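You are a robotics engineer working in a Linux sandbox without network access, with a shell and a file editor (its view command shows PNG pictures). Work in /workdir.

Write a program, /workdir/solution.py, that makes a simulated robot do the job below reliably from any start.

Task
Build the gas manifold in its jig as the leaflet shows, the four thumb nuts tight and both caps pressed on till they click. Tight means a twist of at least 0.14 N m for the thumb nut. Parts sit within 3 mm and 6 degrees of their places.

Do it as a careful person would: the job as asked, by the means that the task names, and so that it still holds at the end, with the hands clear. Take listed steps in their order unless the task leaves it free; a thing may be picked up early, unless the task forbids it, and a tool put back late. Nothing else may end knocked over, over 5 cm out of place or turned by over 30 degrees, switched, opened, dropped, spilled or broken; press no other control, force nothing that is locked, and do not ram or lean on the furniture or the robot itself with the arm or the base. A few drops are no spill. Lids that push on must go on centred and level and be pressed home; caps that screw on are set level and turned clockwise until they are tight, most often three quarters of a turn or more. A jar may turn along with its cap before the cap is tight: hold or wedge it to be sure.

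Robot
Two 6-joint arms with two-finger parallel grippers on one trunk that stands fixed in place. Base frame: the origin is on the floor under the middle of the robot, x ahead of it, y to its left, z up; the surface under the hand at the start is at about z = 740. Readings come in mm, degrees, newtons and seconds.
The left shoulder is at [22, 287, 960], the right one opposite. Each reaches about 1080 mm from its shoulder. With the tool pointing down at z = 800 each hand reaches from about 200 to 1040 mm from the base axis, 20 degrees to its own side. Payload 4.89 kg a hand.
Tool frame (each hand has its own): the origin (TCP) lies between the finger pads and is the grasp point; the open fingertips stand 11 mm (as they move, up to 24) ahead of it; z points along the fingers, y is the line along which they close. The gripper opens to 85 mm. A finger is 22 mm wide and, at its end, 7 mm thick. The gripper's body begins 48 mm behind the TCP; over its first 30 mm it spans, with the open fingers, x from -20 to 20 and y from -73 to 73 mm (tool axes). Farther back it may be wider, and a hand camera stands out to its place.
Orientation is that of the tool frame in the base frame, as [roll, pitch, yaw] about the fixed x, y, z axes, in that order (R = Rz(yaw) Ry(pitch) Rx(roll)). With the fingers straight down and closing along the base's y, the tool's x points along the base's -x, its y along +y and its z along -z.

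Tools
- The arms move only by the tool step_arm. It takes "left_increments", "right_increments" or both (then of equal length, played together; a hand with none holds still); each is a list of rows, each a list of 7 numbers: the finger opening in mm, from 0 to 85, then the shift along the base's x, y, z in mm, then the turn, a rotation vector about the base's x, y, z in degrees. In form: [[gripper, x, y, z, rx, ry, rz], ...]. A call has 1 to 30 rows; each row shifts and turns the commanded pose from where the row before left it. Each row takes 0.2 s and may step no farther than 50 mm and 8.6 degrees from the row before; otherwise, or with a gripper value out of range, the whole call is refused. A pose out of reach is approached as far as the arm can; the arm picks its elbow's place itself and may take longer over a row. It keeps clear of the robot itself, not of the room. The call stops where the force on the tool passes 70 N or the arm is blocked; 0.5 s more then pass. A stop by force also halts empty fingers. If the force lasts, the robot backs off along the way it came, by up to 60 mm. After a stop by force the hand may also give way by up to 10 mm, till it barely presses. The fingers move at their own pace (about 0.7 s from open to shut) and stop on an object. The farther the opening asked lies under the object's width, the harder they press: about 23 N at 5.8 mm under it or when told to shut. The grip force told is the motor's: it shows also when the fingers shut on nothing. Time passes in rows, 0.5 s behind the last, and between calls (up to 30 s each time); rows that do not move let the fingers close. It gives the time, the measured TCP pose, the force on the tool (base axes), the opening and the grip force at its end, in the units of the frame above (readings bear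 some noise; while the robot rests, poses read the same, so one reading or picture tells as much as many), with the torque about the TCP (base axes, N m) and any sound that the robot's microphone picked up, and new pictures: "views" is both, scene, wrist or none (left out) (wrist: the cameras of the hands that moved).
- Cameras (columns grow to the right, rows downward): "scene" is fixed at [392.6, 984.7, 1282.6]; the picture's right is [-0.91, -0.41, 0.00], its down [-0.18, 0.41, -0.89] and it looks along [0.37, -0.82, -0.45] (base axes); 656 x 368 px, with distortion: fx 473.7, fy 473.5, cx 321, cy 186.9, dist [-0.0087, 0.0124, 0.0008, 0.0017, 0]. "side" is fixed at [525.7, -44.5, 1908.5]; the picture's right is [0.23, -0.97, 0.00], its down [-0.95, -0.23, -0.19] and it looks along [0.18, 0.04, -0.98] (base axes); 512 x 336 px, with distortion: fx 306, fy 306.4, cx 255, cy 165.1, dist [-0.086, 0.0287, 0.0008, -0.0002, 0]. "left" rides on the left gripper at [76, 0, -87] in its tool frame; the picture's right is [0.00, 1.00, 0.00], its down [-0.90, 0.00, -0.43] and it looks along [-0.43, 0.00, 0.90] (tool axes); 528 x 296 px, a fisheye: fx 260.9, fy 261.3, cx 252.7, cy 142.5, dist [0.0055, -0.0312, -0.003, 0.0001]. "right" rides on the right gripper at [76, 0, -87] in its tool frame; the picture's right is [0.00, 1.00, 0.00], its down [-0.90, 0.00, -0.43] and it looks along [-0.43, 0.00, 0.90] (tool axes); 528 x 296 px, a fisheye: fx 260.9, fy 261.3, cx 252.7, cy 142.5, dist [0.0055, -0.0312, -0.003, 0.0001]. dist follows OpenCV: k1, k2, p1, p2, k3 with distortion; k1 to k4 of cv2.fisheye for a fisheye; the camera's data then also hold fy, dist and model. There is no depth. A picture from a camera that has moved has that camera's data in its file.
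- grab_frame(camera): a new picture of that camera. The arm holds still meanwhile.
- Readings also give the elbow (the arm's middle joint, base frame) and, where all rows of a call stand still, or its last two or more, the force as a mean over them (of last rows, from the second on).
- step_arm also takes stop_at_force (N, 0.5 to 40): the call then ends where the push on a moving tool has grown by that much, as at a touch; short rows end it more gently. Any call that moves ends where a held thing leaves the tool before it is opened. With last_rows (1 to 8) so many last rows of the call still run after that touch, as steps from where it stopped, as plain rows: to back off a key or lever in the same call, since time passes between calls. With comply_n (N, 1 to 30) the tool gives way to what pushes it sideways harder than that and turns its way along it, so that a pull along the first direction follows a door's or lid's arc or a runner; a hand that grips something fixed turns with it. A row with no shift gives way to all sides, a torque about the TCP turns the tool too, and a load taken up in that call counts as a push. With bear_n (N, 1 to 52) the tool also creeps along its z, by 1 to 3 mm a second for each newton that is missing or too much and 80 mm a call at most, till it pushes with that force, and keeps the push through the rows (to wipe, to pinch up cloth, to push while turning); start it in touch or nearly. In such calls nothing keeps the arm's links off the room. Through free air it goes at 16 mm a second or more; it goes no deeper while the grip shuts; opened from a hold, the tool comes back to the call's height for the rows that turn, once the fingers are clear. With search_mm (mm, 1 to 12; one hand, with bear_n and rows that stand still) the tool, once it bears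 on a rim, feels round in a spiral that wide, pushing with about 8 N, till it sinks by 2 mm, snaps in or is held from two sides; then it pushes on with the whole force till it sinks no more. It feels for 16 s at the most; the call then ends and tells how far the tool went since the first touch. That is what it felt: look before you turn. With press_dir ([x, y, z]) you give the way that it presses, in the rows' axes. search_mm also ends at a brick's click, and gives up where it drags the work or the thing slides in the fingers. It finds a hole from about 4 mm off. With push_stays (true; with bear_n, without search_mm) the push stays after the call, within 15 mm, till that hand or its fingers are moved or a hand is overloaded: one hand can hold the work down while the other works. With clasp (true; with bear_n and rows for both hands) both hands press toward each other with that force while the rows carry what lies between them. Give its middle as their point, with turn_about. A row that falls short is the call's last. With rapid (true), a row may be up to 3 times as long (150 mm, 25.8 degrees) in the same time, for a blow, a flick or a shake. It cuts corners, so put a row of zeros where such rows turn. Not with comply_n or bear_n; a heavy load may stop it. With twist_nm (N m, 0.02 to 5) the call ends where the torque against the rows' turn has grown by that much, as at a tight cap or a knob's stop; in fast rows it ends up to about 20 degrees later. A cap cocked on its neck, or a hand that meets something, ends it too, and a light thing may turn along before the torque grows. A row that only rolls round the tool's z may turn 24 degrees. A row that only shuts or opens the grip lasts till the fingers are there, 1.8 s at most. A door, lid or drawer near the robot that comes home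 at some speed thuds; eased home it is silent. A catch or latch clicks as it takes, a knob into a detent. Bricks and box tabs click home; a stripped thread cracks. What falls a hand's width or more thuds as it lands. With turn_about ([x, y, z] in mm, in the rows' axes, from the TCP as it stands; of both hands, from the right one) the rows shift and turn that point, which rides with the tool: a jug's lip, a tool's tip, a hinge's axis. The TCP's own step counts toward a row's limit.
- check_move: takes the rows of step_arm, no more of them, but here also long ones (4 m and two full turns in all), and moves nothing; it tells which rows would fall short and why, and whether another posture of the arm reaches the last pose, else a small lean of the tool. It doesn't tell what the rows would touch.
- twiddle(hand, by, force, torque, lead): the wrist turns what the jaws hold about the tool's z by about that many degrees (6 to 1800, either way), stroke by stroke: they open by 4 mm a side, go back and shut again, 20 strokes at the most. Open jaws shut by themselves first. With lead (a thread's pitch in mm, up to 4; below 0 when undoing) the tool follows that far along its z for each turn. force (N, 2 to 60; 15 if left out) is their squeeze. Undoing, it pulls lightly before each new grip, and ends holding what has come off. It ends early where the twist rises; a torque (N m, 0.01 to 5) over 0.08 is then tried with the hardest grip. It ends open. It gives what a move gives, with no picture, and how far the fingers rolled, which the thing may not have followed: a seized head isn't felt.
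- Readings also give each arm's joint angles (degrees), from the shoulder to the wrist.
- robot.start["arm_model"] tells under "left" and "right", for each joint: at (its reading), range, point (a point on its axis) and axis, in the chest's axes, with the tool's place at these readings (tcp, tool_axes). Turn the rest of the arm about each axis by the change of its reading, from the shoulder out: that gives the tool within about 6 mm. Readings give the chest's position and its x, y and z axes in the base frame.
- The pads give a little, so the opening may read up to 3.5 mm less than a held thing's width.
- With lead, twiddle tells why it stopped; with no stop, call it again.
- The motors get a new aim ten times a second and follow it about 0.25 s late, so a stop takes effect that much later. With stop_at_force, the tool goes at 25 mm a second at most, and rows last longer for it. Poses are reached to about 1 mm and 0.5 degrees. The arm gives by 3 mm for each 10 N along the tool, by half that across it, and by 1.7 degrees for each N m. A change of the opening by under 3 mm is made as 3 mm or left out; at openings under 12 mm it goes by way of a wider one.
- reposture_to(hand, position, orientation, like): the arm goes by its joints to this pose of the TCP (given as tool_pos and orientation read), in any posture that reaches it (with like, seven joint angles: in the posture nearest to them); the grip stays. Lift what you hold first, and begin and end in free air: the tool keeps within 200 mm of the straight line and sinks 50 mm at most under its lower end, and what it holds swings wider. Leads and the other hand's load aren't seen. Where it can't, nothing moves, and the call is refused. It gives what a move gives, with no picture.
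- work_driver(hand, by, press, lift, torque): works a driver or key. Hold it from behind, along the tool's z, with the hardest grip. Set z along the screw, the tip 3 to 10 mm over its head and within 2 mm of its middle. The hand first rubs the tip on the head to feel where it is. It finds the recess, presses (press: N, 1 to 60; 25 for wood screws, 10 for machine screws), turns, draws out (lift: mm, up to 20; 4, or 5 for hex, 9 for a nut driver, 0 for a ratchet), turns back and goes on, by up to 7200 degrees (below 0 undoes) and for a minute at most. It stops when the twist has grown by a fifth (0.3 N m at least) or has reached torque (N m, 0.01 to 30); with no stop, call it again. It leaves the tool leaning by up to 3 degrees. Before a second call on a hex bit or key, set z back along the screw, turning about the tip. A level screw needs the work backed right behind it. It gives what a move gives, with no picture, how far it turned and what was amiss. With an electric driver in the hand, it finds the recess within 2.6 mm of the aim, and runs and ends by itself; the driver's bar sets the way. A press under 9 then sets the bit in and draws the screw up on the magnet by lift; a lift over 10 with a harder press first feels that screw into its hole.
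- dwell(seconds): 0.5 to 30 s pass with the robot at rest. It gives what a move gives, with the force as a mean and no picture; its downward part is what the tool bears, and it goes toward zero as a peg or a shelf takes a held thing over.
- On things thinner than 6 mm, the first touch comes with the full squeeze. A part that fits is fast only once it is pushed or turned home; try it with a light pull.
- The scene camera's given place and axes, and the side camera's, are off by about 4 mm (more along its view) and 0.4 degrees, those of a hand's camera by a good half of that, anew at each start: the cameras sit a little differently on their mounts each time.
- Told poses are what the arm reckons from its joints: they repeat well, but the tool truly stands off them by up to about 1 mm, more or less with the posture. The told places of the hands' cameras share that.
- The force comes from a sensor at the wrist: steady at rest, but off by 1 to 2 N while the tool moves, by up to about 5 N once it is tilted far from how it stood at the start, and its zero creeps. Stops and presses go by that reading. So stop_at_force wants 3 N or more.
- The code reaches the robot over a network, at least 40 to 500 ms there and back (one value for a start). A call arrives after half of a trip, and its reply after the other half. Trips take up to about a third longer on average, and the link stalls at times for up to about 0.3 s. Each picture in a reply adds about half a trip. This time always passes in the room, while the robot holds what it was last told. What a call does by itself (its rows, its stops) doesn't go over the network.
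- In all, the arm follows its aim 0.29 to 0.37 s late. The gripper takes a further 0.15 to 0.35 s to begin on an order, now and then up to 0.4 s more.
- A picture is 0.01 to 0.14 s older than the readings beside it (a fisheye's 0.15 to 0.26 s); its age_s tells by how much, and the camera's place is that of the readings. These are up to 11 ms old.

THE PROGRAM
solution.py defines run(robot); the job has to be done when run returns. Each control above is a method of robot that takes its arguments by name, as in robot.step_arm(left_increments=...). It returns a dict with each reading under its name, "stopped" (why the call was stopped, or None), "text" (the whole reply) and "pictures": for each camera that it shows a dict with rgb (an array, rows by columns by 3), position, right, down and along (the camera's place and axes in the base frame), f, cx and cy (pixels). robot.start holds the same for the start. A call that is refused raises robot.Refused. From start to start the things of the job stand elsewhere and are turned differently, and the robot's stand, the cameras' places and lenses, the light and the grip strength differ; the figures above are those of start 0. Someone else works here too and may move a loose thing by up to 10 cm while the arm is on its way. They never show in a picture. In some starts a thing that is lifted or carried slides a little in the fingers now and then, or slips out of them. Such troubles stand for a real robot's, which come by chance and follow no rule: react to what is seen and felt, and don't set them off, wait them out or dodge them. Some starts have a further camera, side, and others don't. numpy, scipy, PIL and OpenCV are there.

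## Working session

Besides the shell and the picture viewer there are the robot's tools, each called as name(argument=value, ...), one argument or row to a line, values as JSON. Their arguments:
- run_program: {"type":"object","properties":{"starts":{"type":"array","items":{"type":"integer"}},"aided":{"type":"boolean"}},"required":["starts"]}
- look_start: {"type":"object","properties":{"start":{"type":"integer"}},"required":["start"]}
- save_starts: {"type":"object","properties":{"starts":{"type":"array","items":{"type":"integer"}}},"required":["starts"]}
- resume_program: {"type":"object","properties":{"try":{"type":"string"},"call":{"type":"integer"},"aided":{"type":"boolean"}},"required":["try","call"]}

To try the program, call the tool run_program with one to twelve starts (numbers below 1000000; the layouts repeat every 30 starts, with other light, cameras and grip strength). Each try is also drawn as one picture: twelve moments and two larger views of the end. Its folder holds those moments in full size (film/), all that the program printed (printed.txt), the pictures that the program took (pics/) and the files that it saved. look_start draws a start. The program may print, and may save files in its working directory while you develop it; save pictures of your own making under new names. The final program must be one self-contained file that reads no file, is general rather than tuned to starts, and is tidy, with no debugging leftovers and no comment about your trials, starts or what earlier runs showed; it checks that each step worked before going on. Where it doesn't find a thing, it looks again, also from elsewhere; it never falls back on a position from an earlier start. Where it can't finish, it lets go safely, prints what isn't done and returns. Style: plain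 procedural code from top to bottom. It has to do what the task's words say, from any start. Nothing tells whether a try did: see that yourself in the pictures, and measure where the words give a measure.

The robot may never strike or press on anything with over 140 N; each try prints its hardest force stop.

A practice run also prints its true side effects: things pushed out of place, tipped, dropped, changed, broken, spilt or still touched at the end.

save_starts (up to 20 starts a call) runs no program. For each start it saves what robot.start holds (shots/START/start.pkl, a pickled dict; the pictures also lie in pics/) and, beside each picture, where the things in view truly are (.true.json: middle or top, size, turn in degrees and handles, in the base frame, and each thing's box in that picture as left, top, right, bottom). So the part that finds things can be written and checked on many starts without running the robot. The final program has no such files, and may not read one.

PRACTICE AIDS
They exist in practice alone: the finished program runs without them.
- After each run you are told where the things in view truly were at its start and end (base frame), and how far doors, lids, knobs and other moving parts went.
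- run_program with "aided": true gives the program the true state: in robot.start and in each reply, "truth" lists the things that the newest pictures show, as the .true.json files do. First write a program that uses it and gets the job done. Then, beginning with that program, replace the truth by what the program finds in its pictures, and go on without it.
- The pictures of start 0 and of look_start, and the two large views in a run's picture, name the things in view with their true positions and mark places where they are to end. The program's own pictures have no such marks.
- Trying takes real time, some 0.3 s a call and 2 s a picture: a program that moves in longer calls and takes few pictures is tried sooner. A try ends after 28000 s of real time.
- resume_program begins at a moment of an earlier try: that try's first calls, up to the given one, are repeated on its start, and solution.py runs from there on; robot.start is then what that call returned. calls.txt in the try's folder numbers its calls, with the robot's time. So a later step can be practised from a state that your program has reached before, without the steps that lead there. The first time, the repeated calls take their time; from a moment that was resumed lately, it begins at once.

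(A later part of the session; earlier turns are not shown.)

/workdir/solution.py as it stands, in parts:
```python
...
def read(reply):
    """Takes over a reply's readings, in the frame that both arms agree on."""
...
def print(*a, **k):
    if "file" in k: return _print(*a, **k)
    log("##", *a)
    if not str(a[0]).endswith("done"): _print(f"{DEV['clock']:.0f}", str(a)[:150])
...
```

```bash
cd /workdir; grep -v "19  True missed" tmp/st_a.log | cut -c1-150 | grep -E "<|False|Trace|missed \[\(" ; wc -l tmp/st_a.log; grep -c inspect tmp/kt.log; grep -E "FAIL|LOOP|Trace" tmp/kt.log; cat tmp/rt.log | cut -c1-150; for s in 4 12 19 27; do echo == $s; grep -E "DROP|search|relay|sweep|none|##|seated False" runs/026_start$s/log.txt | grep -v "done" | cut -c1-150; done
```

```text
4 19 test0.70<[991. 232. 748.] tilt 0 true manifold pipe [ 60.7 133.4 -24.6] 0> True missed [] t 15.9 [  35. -337.] 0 [263.   8.] 6 [ 616 1228 -535  7
13 19 nut0.70<[ 753. -356.  749.] tilt 78 true thumb nut [ 2.7  4.1 -0.1] 77> True missed [] t 17.6 [  37. -336.] 0 [238. -31.] -5 [ 616 1249 -535  73
24 19 pipe0.66 nut0.78<[ 783. -110.  751.] tilt 90 true thumb nut [ 1.   0.1 -2. ] 96> True missed [] t 17.3 [  35. -337.] 0 [231.  50.] 7 [ 616 1282 
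32 tmp/st_a.log
30
1 rest 1 [906. 107.] [51. 46.] x [-0.2  1. ] z [-1.  -0.2] ok rR1(36,36) R0(24,44) rR0(24,24) D(10,10) cpu 3
valve j {0: '8/8', 1: '8/8', 2: '8/8'}
valve t {0: '8/8', 1: '8/8', 2: '8/8'}
0 rest 3 [849. 126.] [45. 13.] x [-0.9 -0.5] z [-0.  0.] ok rR2(12,12) R1(0,44) R0(51,45) D(20,20) cpu 9
1 rest 3 [808. 228.] [-48. 166.] x [-0.6 -0.8] z [-0.  0.] ok rR2(0,0) R1(35,9) R0(51,45) D(10,10) cpu 9
1 rest 3 [905.  -5.] [ 49. -67.] x [ 0. -1.] z [-0. -0.] ok rR2(12,12) R1(35,9) R0(51,45) D(0,0) cpu 7
2 rest 3 [767.   9.] [-38.  -3.] x [-0.4 -0.9] z [-0.  0.] FAIL KeyError('saddle')  cpu 2
3 rest 3 [755. 269.] [-50. 157.] x [-0.5  0.9] z [0. 0.] ok rR2(0,0) R1(35,9) R0(51,45) D(0,0) cpu 15
saddle j {0: '8/8', 1: '8/8', 2: '8/8', 3: '7/8'}
saddle t {0: '8/8', 1: '8/8', 2: '8/8', 3: '8/8'}
0 rest 2 [829. 112.] [24. -0.] x [-0.4  0.9] z [0. 0.] FAIL KeyError('nut')  cpu 1
1 rest 0 [887. -23.] [ 32. -85.] x [-0.2  0.1] z [-0.9  0.3] FAIL KeyError('nut')  cpu 1
nut j {0: '7/8', 1: '8/8', 2: '7/8', 3: '8/8'}
nut t {0: '8/8', 1: '8/8', 2: '8/8', 3: '8/8'}
0 rest 1 [829. 112.] [24. -0.] x [-0.  0.] z [-0.4  0.9] FAIL KeyError('inlet cap')  cpu 1
inlet cap j {0: '8/8', 1: '7/8', 2: '8/8'}
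inlet cap t {0: '8/8', 1: '8/8', 2: '8/8'}
== 4
[437 c242 p50] DROP ('seal', 1) (30, -237) [ 834.8 -125.   755.9]
[438 c243 p50] ## injected
[440 c244 p50] search seal 0 [ 834.8 -125.1  755.9]
[1008 c596 p98] DROP nut [ -89.6 -242.3   40.8]
[1010 c597 p98] ## the nut slipped out of the fingers
[1012 c598 p98] search nut 0 [ 728.5 -123.2  771.1]
[1119 c654 p107] DROP ('nut', 1) (-48, 0) [757.  112.5 754.5]
[1120 c655 p107] ## injected
[1122 c656 p107] search nut 0 [757.1 112.4 754.5]
[1237 c718 p116] plan relay 9.8 nut [ 937. -377.  749.] tilt 78 s0.84 true-est [-0.4  0.   0. ] tilt 78 | r [ 927. -384.  770.] tilt 27 cam 0.5 yaw 33
[1251 c724 p118] plan relay 8.9 nut [ 938. -377.  749.] tilt 78 s0.89 true-est [-1.  -0.2  0. ] tilt 78 | r [ 928. -383.  770.] tilt 27 cam 0.5 yaw 33
[1304 c753 p120] DROP nut [ -87.9 -175.6   43.8]
[1305 c754 p120] ## the nut slipped out of the fingers
[1307 c755 p120] search nut 0 [708.9 -76.5 776.1]
[1401 c806 p129] DROP test point cap [ 84.3 134.5  87. ]
[1402 c807 p129] ## the test point cap slipped out of the fingers
[1404 c808 p129] search test point cap 0 [889.5 246.5 818.1]
[1487 c856 p138] DROP inlet cap [135.9 296.5  27.4]
[1488 c857 p138] ## the inlet cap slipped out of the fingers
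[1490 c858 p138] search inlet cap 0 [941.5 408.2 758.3]
[1564 c894 p145] ## The manifold is built.
== 12
[406 c226 p48] DROP ('seal', 1) (-20, -140) [785.8 -27.1 788.5]
[407 c227 p48] ## injected
[409 c228 p48] search seal 0 [785.8 -27.2 788.6]
[521 c288 p59] plan sweep 7.7 seal [786. -29. 754.] tilt 0 s0.88 true-est [-0.5 -0.5  1.9] tilt 161 | r [806. -75. 764.] tilt 0 cam 0.0 yaw 0 85 [-36.
[529 c292 p61] plan sweep 7.6 seal [787. -29. 754.] tilt 0 s0.73 true-est [-1.5 -1.4  2. ] tilt 161 | r [807. -75. 764.] tilt 0 cam 0.0 yaw 0 85 [-42.
[551 c303 p61] search seal 0 [744.4 -28.3 752. ]
[997 c596 p104] DROP nut [-123.5 -158.7   42.1]
[998 c597 p104] ## the nut slipped out of the fingers
[1000 c598 p104] search nut 0 [695.8 -55.1 776.6]
[1106 c653 p113] DROP ('nut', 1) (48, 75) [853.1 187.3 782.5]
[1108 c654 p113] ## injected
[1109 c655 p113] search nut 0 [853.3 187.3 782.7]
[1175 c694 p118] plan relay 13.0 nut [979.  54. 749.] tilt 78 s0.86 true-est [-0.4 -1.1 -0. ] tilt 77 | r [980.  55. 768.] tilt 34 cam 0.6 yaw 35 -> r
[1191 c700 p120] plan relay 12.1 nut [980.  54. 749.] tilt 78 s0.89 true-est [-0.6 -1.4  0.1] tilt 77 | r [980.  55. 768.] tilt 34 cam 0.6 yaw 35 -> r
[1278 c749 p124] plan relay 13.2 nut [1007. -112.  749.] tilt 78 s0.82 | r [ 990. -101.  767.] tilt 47 cam 0.7 yaw -32 -> r [683. -99. 767.] tilt 47 c
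[1294 c756 p126] plan relay 12.3 nut [1008. -112.  749.] tilt 78 s0.89 | r [ 991. -102.  767.] tilt 47 cam 0.7 yaw -32 -> r [683. -99. 767.] tilt 47 c
[1346 c782 p128] DROP nut [ -75.  -168.3   52. ]
[1347 c783 p128] ## the nut slipped out of the fingers
[1349 c784 p128] search nut 0 [723.8 -68.2 782.4]
[1372 c795 p133] plan relay 9.8 nut [720. -75. 749.] tilt 78 s0.81 | r [713. -85. 770.] tilt 27 cam 0.5 yaw 54 -> r [687. -92. 770.] tilt 27 cam 0.5 y
[1389 c801 p135] plan relay 8.9 nut [720. -74. 749.] tilt 78 s0.82 | r [713. -84. 770.] tilt 27 cam 0.5 yaw 54 -> r [687. -92. 770.] tilt 27 cam 0.5 y
[1522 c874 p141] DROP test point cap [ 11.2 275.3  47.5]
[1524 c875 p141] ## the test point cap slipped out of the fingers
[1526 c876 p141] search test point cap 0 [816.5 388.1 779.9]
[1538 c882 p144] plan relay 30.2 test point cap [824. 424. 749.] tilt 180 s0.81 | l [806. 419. 767.] tilt 45 cam 0.7 yaw 15 -> l [814. 377. 766.] tilt
[1548 c886 p146] plan relay 29.2 test point cap [826. 424. 749.] tilt 180 s0.86 | l [808. 419. 767.] tilt 45 cam 0.7 yaw 15 -> l [814. 377. 766.] tilt
[1583 c907 p146] plan relay 11.3 test point cap [805. 361. 747.] tilt 90 s0.86 | l [800. 354. 769.] tilt 22 cam -0.4 yaw -120 -> l [787. 360. 767.] ti
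[1597 c913 p148] plan relay 10.3 test point cap [806. 363. 747.] tilt 90 s0.86 | l [801. 356. 769.] tilt 22 cam -0.4 yaw -122 -> l [787. 360. 767.] ti
[1694 c972 p154] DROP inlet cap [-75.5 238.3  36.1]
[1696 c973 p154] ## the inlet cap slipped out of the fingers
[1698 c974 p154] search inlet cap 0 [729.6 351.3 767. ]
[1774 c1014 p161] ## The manifold is built.
== 19
[404 c225 p48] DROP ('seal', 1) (30, -237) [ 835.5 -124.3  757.2]
[405 c226 p48] ## injected
[407 c227 p48] search seal 0 [ 835.5 -124.3  757.2]
[597 c350 p70] plan relay 10.3 seal [ 837. -134.  742.] tilt 0 s0.85 true-est [-1.  -0.2  3.9] tilt 143 | r [ 837. -125.  765.] tilt 0 cam 0.0 yaw 90 
[608 c354 p72] plan relay 22.2 seal [ 837. -134.  747.] tilt 90 s0.82 true-est [-0.6  0.1 -0.9] tilt 143 | r [ 837. -125.  765.] tilt 0 cam 0.0 yaw 90
[646 c375 p72] plan relay 14.3 seal [716. -40. 747.] tilt 90 s0.82 | r [723. -40. 769.] tilt 0 cam 0.0 yaw -0 -> r [683. -40. 767.] tilt 45 cam 0.7 ya
[1042 c611 p100] DROP nut [-135.6 -218.5   32.2]
[1044 c612 p100] ## the nut slipped out of the fingers
[1046 c613 p100] search nut 0 [ 664.3 -120.2  764. ]
[1159 c674 p109] DROP ('nut', 1) (-48, 0) [757.  112.9 755.1]
[1160 c675 p109] ## injected
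[1162 c676 p109] search nut 0 [757.  112.9 755.2]
[1314 c765 p120] DROP nut [ -52.8 -304.9   67.6]
[1315 c766 p120] ## the nut slipped out of the fingers
[1317 c767 p120] search nut 0 [ 752.9 -207.5  799.2]
[1418 c825 p129] DROP test point cap [ 58.9 378.2  37.7]
[1419 c826 p129] ## the test point cap slipped out of the fingers
[1421 c827 p129] search test point cap 0 [864.2 491.  769.1]
[1492 c871 p138] search inlet cap 0 [823.1 583.9 739.8]
[1535 c889 p143] DROP inlet cap [ 27.8 271.8  56.5]
[1537 c890 p143] ## the inlet cap slipped out of the fingers
[1538 c891 p143] search inlet cap 0 [833.1 384.4 787.4]
[1620 c935 p150] ## The manifold is built.
== 27
[400 c229 p48] DROP ('seal', 1) (-6, 140) [758.5 225.2 789.2]
[401 c230 p48] ## injected
[403 c231 p48] search seal 0 [758.5 225.1 789.2]
[562 c340 p68] plan relay 13.9 seal [691. 278. 747.] tilt 90 s0.75 true-est [ 0.5 -1.2 -0.9] tilt 90 | l [700. 289. 763.] tilt 58 cam -0.8 yaw 50 -> l
[575 c345 p70] plan relay 14.7 seal [691. 277. 747.] tilt 90 s0.79 true-est [ 0.2 -0.1 -0.9] tilt 90 | r [688. 273. 769.] tilt 30 cam 0.5 yaw 60 -> r 
[590 c351 p72] plan relay 13.9 seal [692. 278. 747.] tilt 90 s0.86 true-est [-0.5 -1.2 -0.9] tilt 90 | l [697. 292. 763.] tilt 58 cam -0.8 yaw 69 -> l
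[604 c357 p74] plan relay 14.7 seal [691. 277. 747.] tilt 90 s0.78 true-est [-0.2 -0.2 -0.9] tilt 90 | r [688. 273. 769.] tilt 30 cam 0.5 yaw 53 -> r 
[619 c363 p76] plan relay 13.9 seal [692. 278. 747.] tilt 90 s0.87 true-est [-0.5 -1.2 -0.9] tilt 90 | l [697. 292. 763.] tilt 58 cam -0.8 yaw 67 -> l
[634 c369 p78] plan relay 14.7 seal [691. 277. 747.] tilt 90 s0.79 true-est [-0.2 -0.2 -0.9] tilt 90 | r [688. 273. 769.] tilt 30 cam 0.5 yaw 53 -> r 
[944 c566 p100] plan relay 15.9 saddle [1055. -105.  751.] tilt 0 s0.88 true-est [ 0.9 -0.6  0.5] tilt 0 | r [1046. -121.  766.] tilt 56 cam -0.8 yaw 
[954 c571 p102] plan relay 15.0 saddle [1056. -105.  752.] tilt 0 s0.85 true-est [ 0.4 -0.6  0.4] tilt 0 | r [1046. -121.  766.] tilt 56 cam -0.8 yaw 
[1065 c636 p108] DROP nut [-81.5 -64.6  50. ]
[1066 c637 p108] ## the nut slipped out of the fingers
[1068 c638 p108] search nut 0 [714.3  39.5 777.6]
[1172 c700 p117] DROP ('nut', 1) (48, 75) [852.5 187.8 787.6]
[1173 c701 p117] ## injected
[1174 c702 p117] search nut 0 [852.5 187.9 787.6]
[1285 c768 p126] plan relay 13.3 nut [ 912. -203.  757.] tilt 180 s0.78 true-est [ 0.4 -0.1 -0.4] tilt 180 | r [ 899. -203.  784.] tilt 35 cam 0.6 yaw
[1298 c774 p128] plan relay 12.4 nut [ 913. -203.  757.] tilt 180 s0.86 true-est [-1.  -0.3 -0.4] tilt 180 | r [ 900. -203.  784.] tilt 35 cam 0.6 yaw
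[1362 c810 p130] DROP nut [  85.4 -149.3   56.7]
[1364 c811 p130] ## the nut slipped out of the fingers
[1365 c812 p130] search nut 0 [888.5 -52.2 789.6]
[1458 c866 p139] DROP test point cap [-84.1 148.8  66.1]
[1460 c867 p139] ## the test point cap slipped out of the fingers
[1462 c868 p139] search test point cap 0 [720.6 261.3 798.3]
[1548 c924 p148] DROP inlet cap [ 78.3 375.4  27.3]
[1549 c925 p148] ## the inlet cap slipped out of the fingers
[1551 c926 p148] search inlet cap 0 [882.9 488.7 758.1]
[1629 c970 p155] ## The manifold is built.
```

View /workdir/runs/026_start12/film.png

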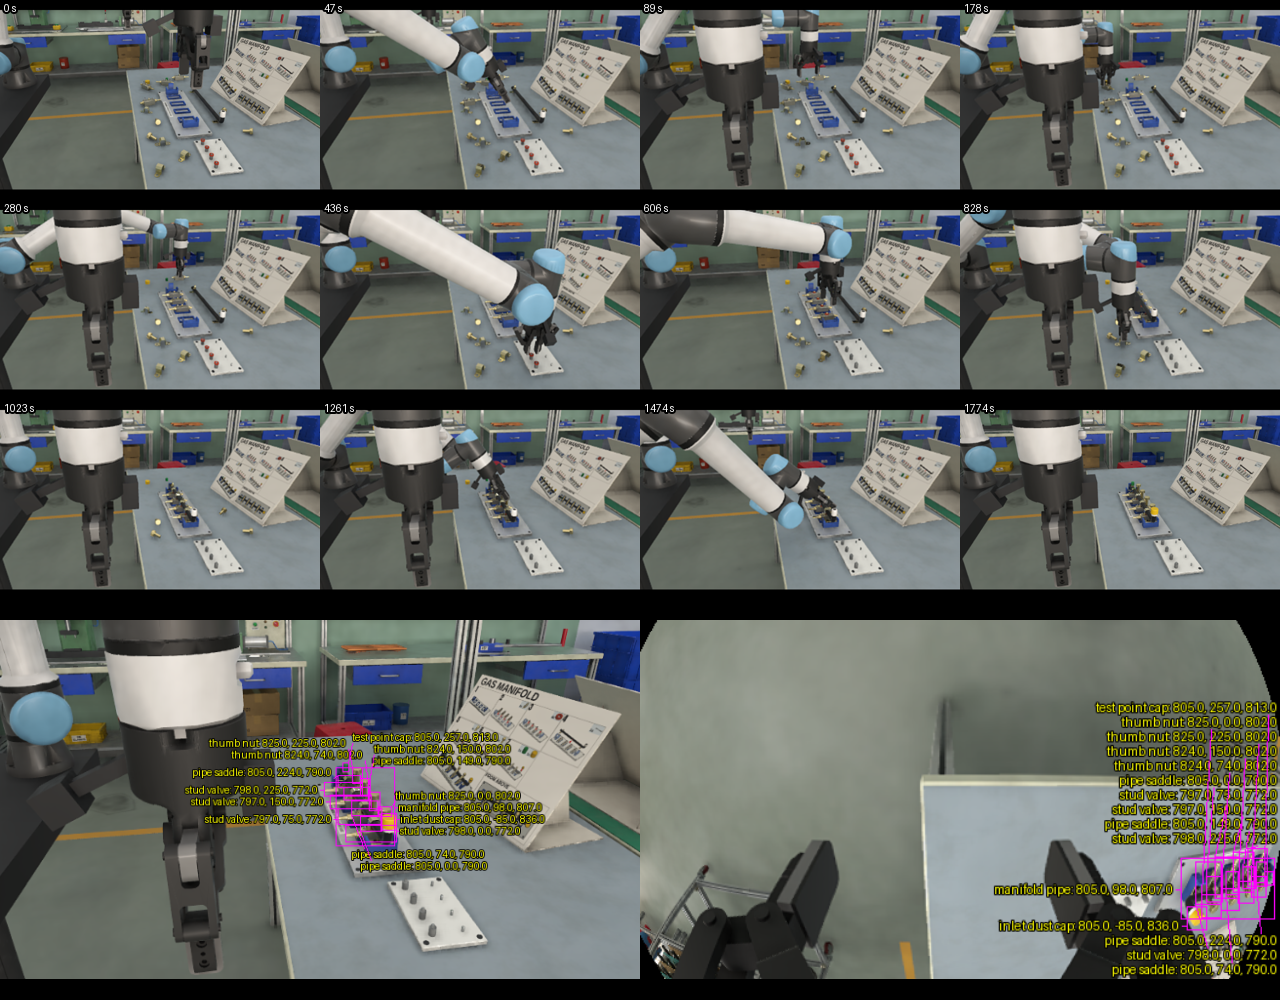

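```bash
cd /workdir; cp -r src tmp/src_v026; ./build.sh final; awk 'length>120{print FILENAME": "FNR": "length}' src/[a-f]_*.py; python -m pyflakes solution.py 2>&1 | head; python - <<'EOF'
import ast,re
src=open('/workdir/solution.py').read(); t=ast.parse(src)
names=[n.name for n in t.body if isinstance(n,ast.FunctionDef)]
for n in t.body:
    if isinstance(n,ast.Assign):
        names+=[x.id for tt in n.targets for x in ast.walk(tt) if isinstance(x,ast.Name)]
for n in names:
    if len(re.findall(r'\b'+n+r'\b',src))<2: print('unused',n)
print([n for n in set(names) if names.count(n)>1])
for f in t.body:
    if isinstance(f,ast.FunctionDef):
        st={x.id for x in ast.walk(f) if isinstance(x,ast.Name) and isinstance(x.ctx,ast.Store)}|{a.arg for a in f.args.args}
        ld={x.id for x in ast.walk(f) if isinstance(x,ast.Name) and isinstance(x.ctx,ast.Load)}
        if st-ld-{'_'}: print(f.name,'unused locals',st-ld-{'_'})
        if st&set(names): print(f.name,'shadows',st&set(names))
print(sorted(((f.end_lineno-f.lineno,f.name) for f in t.body if isinstance(f,ast.FunctionDef)),reverse=True)[:10])
print([f.name for f in t.body if isinstance(f,ast.FunctionDef) and not ast.get_docstring(f) and f.end_lineno-f.lineno>5])
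EOF
grep -n "^# ---" solution.py; sed -n '/^def grasp/,$p' src/f_job.py
```

```text
1870 solution.py
src/b_models.py: 62: 121
src/c_vision.py: 130: 121
src/c_vision.py: 593: 121
src/f_job.py: 85: 122
python3.13: No module named pyflakes
unused run
[]
fit shadows {'calibrate', 'step'}
blobs unused locals {'stats'}
[(39, 'make_parts'), (37, 'fit'), (33, 'find_edges'), (31, 'travel'), (29, 'advance'), (28, 'shape'), (27, 'plan_for'), (25, 'screw'), (24, 'mark_parts'), (23, 'plan_sweep')]
['saddle_shape', 'make_parts', 'best_fit', 'views_from', 'succeeds', 'run']
22:# ---------------------------------------------------------------- poses
84:# ---------------------------------------------------------------- shapes
163:# ---------------------------------------------------------------- the things of the job
379:# ---------------------------------------------------------------- pictures
654:# ---------------------------------------------------------------- the table seen from above
774:# ---------------------------------------------------------------- finding parts
995:# ---------------------------------------------------------------- moving the arms
1202:# ---------------------------------------------------------------- choosing grips
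1433:# ---------------------------------------------------------------- keeping track of the parts
1566:# ---------------------------------------------------------------- handling the parts
def grasp(plan):
    """Takes the thing, and notes how it sits in the hand once the pads have centred it."""
    arm, thing, grip = plan["arm"], plan["thing"], plan["grip"]
    set_grip(arm, grip["opening"])
    left = descend(arm, plan["pick"], 10.0, 0.0, 6.0)
    if left < 3:
        set_grip(arm, 0)
    if left >= 3 or not (grip["width"] - 4 if grip["firm"] else 2) < arm["opening"] < grip["width"] + 2.5:
        world["missed"].append(plan["pick"])
        set_grip(arm, grip["opening"])
        raise RuntimeError(f"the fingers didn't get hold of the {thing['kind']}")
    world["missed"] = []
    hold = inverse(arm["tool"]) @ plan["start"]
    centre = apply(hold, grip["centre"])
    hold = turned_about(hold, swing(hold[:3, :3] @ grip["tool"][:3, 1], Y), centre)
    arm.update(load=thing, hold=shifted(hold, -centre * Y), width=min(grip["width"], arm["opening"] + 4))


def sweep(plan):
    """Stands a fingertip behind the thing and pushes it along what it lies on."""
    arm, thing = plan["arm"], plan["thing"]
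    world["missed"] = [plan["pick"]]
    set_grip(arm, plan["grip"]["opening"])
    left = descend(arm, plan["pick"], 10.0, 6.0)
    if left < -5:
        move(arm, plan["pick"])
    if left < 1.5:
        feel(arm, plan["stroke"], 8.0, 3.0)
        thing["pose"] = shifted(thing["pose"], (arm["tool"] - plan["pick"])[:3, 3] * (1, 1, 0))
        move(arm, shifted(arm["tool"], -2 * unit(plan["stroke"])))
    lift(arm, 30 * UP)
    forget(thing)


def let_go(arm):
    """Opens the fingers a little, and draws them up off the part."""
    thing, arm["load"] = arm["load"], None
    set_grip(arm, arm["width"] + GAP)
    lift(arm, 30 * unit(UP - arm["tool"][:3, 1] * arm["tool"][2, 1]))
    return thing


def lay_down(arm):
    """Lowers the load onto whatever is under it."""
    feel(arm, (TABLE - arm["tool"][2, 3]) * UP)
    forget(let_go(arm))


def put_down(plan):
    arm = plan["arm"]
    goal = plan["goal"] @ plan["turn"] @ inverse(arm["hold"])
    travel(arm, goal)
    descend(arm, goal, 6.0, 6.0)
    let_go(arm)["pose"] = plan["lying"]


def set_aside(arm, seat):
    """Puts the load down on the table, to take it afresh."""
    thing = arm["load"]
    its = PARTS[thing["kind"]]
    costs = np.full((len(its["turns"]), len(its["grips"])), np.inf)
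    costs[0, np.abs(its["tools"] - inverse(arm["hold"])).sum((1, 2)).argmin()] = 0
    plan = plan_relay(thing, seat, its, [(arm, costs)], obstacles(thing))
    if plan:
        put_down(plan)
    else:
        lay_down(arm)


def insert(plan, seat):
    """Feels the load into its seat and lets go of it there. The fingers may land before the part does."""
    arm, its = plan["arm"], PARTS[seat["kind"]]
    tool = plan["turn"] @ inverse(arm["hold"])
    landing = max(intrusion(obstacles(arm["load"])[0], (plan["goal"] @ tool)[None],
                            gripper(round(arm["width"]))["tips"])[0], 0)
    world["clicked"] = False
    for width in (3, 5):
        travel(arm, shifted(plan["goal"] @ tool, (its["entry"] + 8) * UP))
        goal = seat_pose(seat, jig_in(look(arm))) @ tool
        left = descend(arm, goal, its["entry"] + 3, 2.0)
        if left > landing + 2.5:
            press(arm, its["push"], search_mm=width)
            left = arm["tool"][2, 3] - goal[2, 3]
        if world["clicked"] and "cap" in seat["kind"] or -5 < left < max(landing, its["drop"]) + 2.5:
            break
        move(arm, shifted(arm["tool"], (its["entry"] + 8 - left) * UP))
    else:
        raise RuntimeError(f"the {seat['kind']} didn't go into its seat")
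    if "cap" in seat["kind"] and not world["clicked"]:
        press(arm, its["push"])
    seat["thing"] = let_go(arm)
    seat["thing"].update(seat=seat, pose=seat_pose(seat, world["jig"]))


def shows_seated(arm, tool, seat):
    """Whether a picture from this tool pose shows the seat's part in its place."""
    arm["grip"] = WIDE_OPEN
    travel(arm, tool)
    view = look(arm)
    jig = jig_in(view)
    mask_things([view], others(seat["thing"]), PARTS[seat["kind"]]["paint"])
    (both, either, _), shift = cover(seat["kind"], seat_pose(seat, jig), view, 6)
    return both / (either + 0.05) > 0.55 and np.linalg.norm(shift) < 3


def height_error(seat, point, push=0):
    """Touches a point of the seat's part with the shut fingers, after a push on it. Gives how high it stands."""
    arm, goal = plan_tool(PROBE, seat_pose(seat, world["jig"]) @ pose(point), drop=1.5)
    arm["grip"] = 0
    travel(arm, shifted(goal, 14 * UP))
    goal = shifted(goal, (jig_in(look(arm)) - world["jig"])[:3, 3])
    left = descend(arm, goal, 6.0, 4.0, 6.0)
    if push and left > -3:
        press(arm, push)
        left = descend(arm, goal, 6.0, 4.0, 6.0)
    move(arm, shifted(arm["tool"], 12 * UP))
    return left


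def stands_level(seat):
    """Whether a valve's spigot stands at its right height."""
    return seat["kind"] != "valve" or abs(height_error(seat, SPIGOT_TOP * UP)) < 2.5


def holds_fast(stopped):
    """Whether a twiddle ended at the torque, or with the fingers slipping at a twist that is enough."""
    slip = re.search(r"at about (\d+\.\d+) N m", stopped or "")
    return float(slip[1]) >= 0.16 if slip else "torque" in (stopped or "")


def screw(seat, turned, by):
    """Turns a nut on from so many degrees by more. Gives how far it is on, and whether it twice held fast."""
    def following(tool):
        return shifted(tool, -np.clip(turned / 360 * THREAD_LEAD, 0, THREAD_LENGTH - 1) * UP)

    arm, goal = plan_tool(TWIST, seat_pose(seat, world["jig"]), seat["thing"])
    arm["grip"] = opening = 22 + GAP + 2
    travel(arm, shifted(goal, 20 * UP))
    goal = shifted(goal, (jig_in(look(arm)) - world["jig"])[:3, 3])
    there = descend(arm, following(goal), 14.0, 0.0, 6.0) < 3
    set_grip(arm, 0 if there else opening)
    if abs(arm["opening"] - 22) > 4:
        set_grip(arm, opening)
        raise RuntimeError("the nut isn't on its stud")
    arm["grip"], end, stops = opening, turned + by, 0
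    while stops < 2 and (end - turned) * by > 0:
        reply = read(world["robot"].twiddle(hand=arm["name"], by=math.copysign(720, by),
                                            lead=math.copysign(THREAD_LEAD, by), torque=TIGHT if by > 0 else 2 * TIGHT))
        turned += math.copysign(max(abs(reply["fingers rolled"]), 1), by)
        stops = stops + 1 if holds_fast(reply["stopped"]) else 0
        if by < 0 and arm["opening"] < 24:
            break
        settle(arm, following(goal))
    set_grip(arm, opening)
    lift(arm, 25 * UP)
    return turned, stops == 2


def tighten(seat):
    """Screws a nut down till it is tight. One that binds early or never does is undone and started again."""
    thread = 360 * THREAD_LENGTH / THREAD_LEAD
    for _ in range(2):
        turned, fast = screw(seat, 0, thread + 1080)
        if fast and height_error(seat, 35 * UP) < -THREAD_LENGTH / 2 + 1.5 * (turned > 0.85 * thread):
            return True
        screw(seat, turned, -turned - 360)
    return False


def finish(arm, seat):
    """Does what is left to do once a part is in its seat, and tells whether all is well."""
    kind = seat["kind"]
    if kind in ("valve", "seal"):
        return shows_seated(arm, shifted(arm["tool"], 15 * UP), seat) and stands_level(seat)
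    if kind == "pipe":
        return all(abs(height_error(seat, (0, y, TUBE + 8.2))) < 2.5 for y in (75, -75))
    if kind == "nut":
        return tighten(seat)
    top = PARTS[kind]["body"]["skin"][:, 2].max() * UP
    if kind == "saddle":
        return abs(height_error(seat, top)) < 2.5 or abs(height_error(seat, top, 15)) < 2.5
    return abs(height_error(seat, top, 0 if world["clicked"] else 40)) < (2.8 if world["clicked"] else 1.2)


def still_seated(seat):
    """Whether one of two pictures shows the seat's part in its place, and it stands level."""
    return any(shows_seated(*plan_tool(PROBE, seat_pose(seat, world["jig"]) @ pose(point)), seat)
               for point in ((0, 0, 50), (-30, 0, 65))) and stands_level(seat)


def review():
    """Checks the seated valves and seals again. One that is out of place counts as lost, with what it bears."""
    world["upset"] = False
    for seat in world["seats"]:
        if seat["done"] and not still_seated(seat):
            print(f"the {seat['kind']} at {seat['place'][1]:.0f} mm is out of place")
            for other in world["seats"]:
                if other["done"] and other["place"][1] == seat["place"][1] and other["place"][2] >= seat["place"][2]:
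                    other["done"] = False
                    forget(other["thing"])


def advance(seat):
    """Makes one move towards filling the seat. A part that has gone missing is looked for first."""
    missing = surplus(seat["kind"]) < 0
    if world["upset"] and seat["kind"] in ("valve", "seal", "pipe") and not missing and not any(map(on_jig, loose())):
        return review()
    plan = None if missing and seat["searches"] < 2 and seat["looks"] < 3 else plan_for(seat)
    if not plan:
        return search(seat)
    if not missing:
        world["lost"], seat["searches"] = None, 0
    arm, thing = use(plan["arm"]), plan["thing"]
    near = distance(plan["pick"][:2, 3], arm["tool"][:2, 3]) < 25 and \
        np.linalg.norm(turn_vector(plan["pick"][:3, :3] @ arm["tool"][:3, :3].T)) < 25
    if not just_seen(thing) or seat["looks"] < (5 if world["last_view"]["arm"] is not arm else 0 if near else 3):
        seat["looks"] += 1
        return inspect(plan)
    if not near:
        travel(arm, shifted(plan["pick"], 38 * UP))
    world["last_view"], seat["looks"] = None, 0
    world["upset"] |= on_jig(thing)
    if "stroke" in plan:
        return sweep(plan)
    grasp(plan)
    if "lying" in plan:
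        return put_down(plan)
    insert(plan, seat)
    if not finish(arm, seat):
        raise RuntimeError(f"the {seat['kind']} doesn't sit right")
    seat["done"] = True
    print(f"{seat['kind']} at {seat['place'][1]:.0f} mm: done")


def recover(seat):
    """After a mishap: puts down what the hands hold, lifts them clear, and no longer trusts the seat."""
    for arm in world["arms"]:
        world["upset"] |= over_jig(arm["tool"][:3, 3], 50)
        if arm["load"]:
            set_aside(arm, seat)
        if arm["tool"][2, 3] < TABLE + 120:
            lift(arm, 30 * UP)
    if seat["thing"]:
        forget(seat["thing"])


def succeeds(action, *arguments):
    try:
        action(*arguments)
        return True
    except Exception as mishap:
        print(mishap)
        return False


def unfilled():
    return [seat for seat in world["seats"] if not seat["done"]]


def build():
    """Always works on the first seat that isn't done, starting afresh after each mishap."""
    while unfilled() and unfilled()[0]["moves"] < 45 and unfilled()[0]["searches"] < 9:
        seat = unfilled()[0]
        seat["moves"] += 1
        if not succeeds(advance, seat) and not any(succeeds(recover, seat) for _ in range(3)):
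            break


def run(robot):
    world.clear()
    world.update(robot=robot, things=[], seats=make_seats(), missed=[], lost=None, last_view=None, surveys=0,
                 clicked=False, upset=False, chest=np.array(robot.start["chest position"], float),
                 fixed=np.full(MAP_SIZE, TABLE, np.float32),
                 arms=[{"name": name, "side": side, "offset": np.zeros(3), "bias": np.zeros(3), "mount": np.eye(4),
                        "table": None, "grip": 85, "load": None} for name, side in (("left", 1), ("right", -1))])
    read(robot.start)
    if succeeds(get_bearings):
        build()
    for arm in world["arms"]:
        if arm["load"]:
            succeeds(lay_down, arm)
        succeeds(park, arm)
    left = [seat["kind"] for seat in unfilled()]
    print("Not done: " + ", ".join(left) if left else "The manifold is built.")
```

```bash
cd /workdir && cat build.sh && wc -l src/*.py solution.py && ls runs | tail -12
```

```text
#!/bin/bash
# usage: build.sh [final | extra dev files]
cd /workdir
if [ "$1" = final ]; then cat src/[a-f]_*.py > solution.py; else cat src/[a-f]_*.py src/z_dev.py "$@" > solution.py; fi
python -c "exec(open('solution.py').read())" && wc -l solution.py
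   162 src/a_geom.py
   216 src/b_models.py
   615 src/c_vision.py
   207 src/d_arms.py
   231 src/e_plan.py
   439 src/f_job.py
    20 src/y_drop.py
    32 src/y_drop2.py
     7 src/y_notight.py
     5 src/y_survey.py
    88 src/z_dev.py
  1870 solution.py
  3892 total
024_start17
024_start2
024_start22
024_start9
025_start10
025_start21
025_start26
025_start3
026_start12
026_start19
026_start27
026_start4
```

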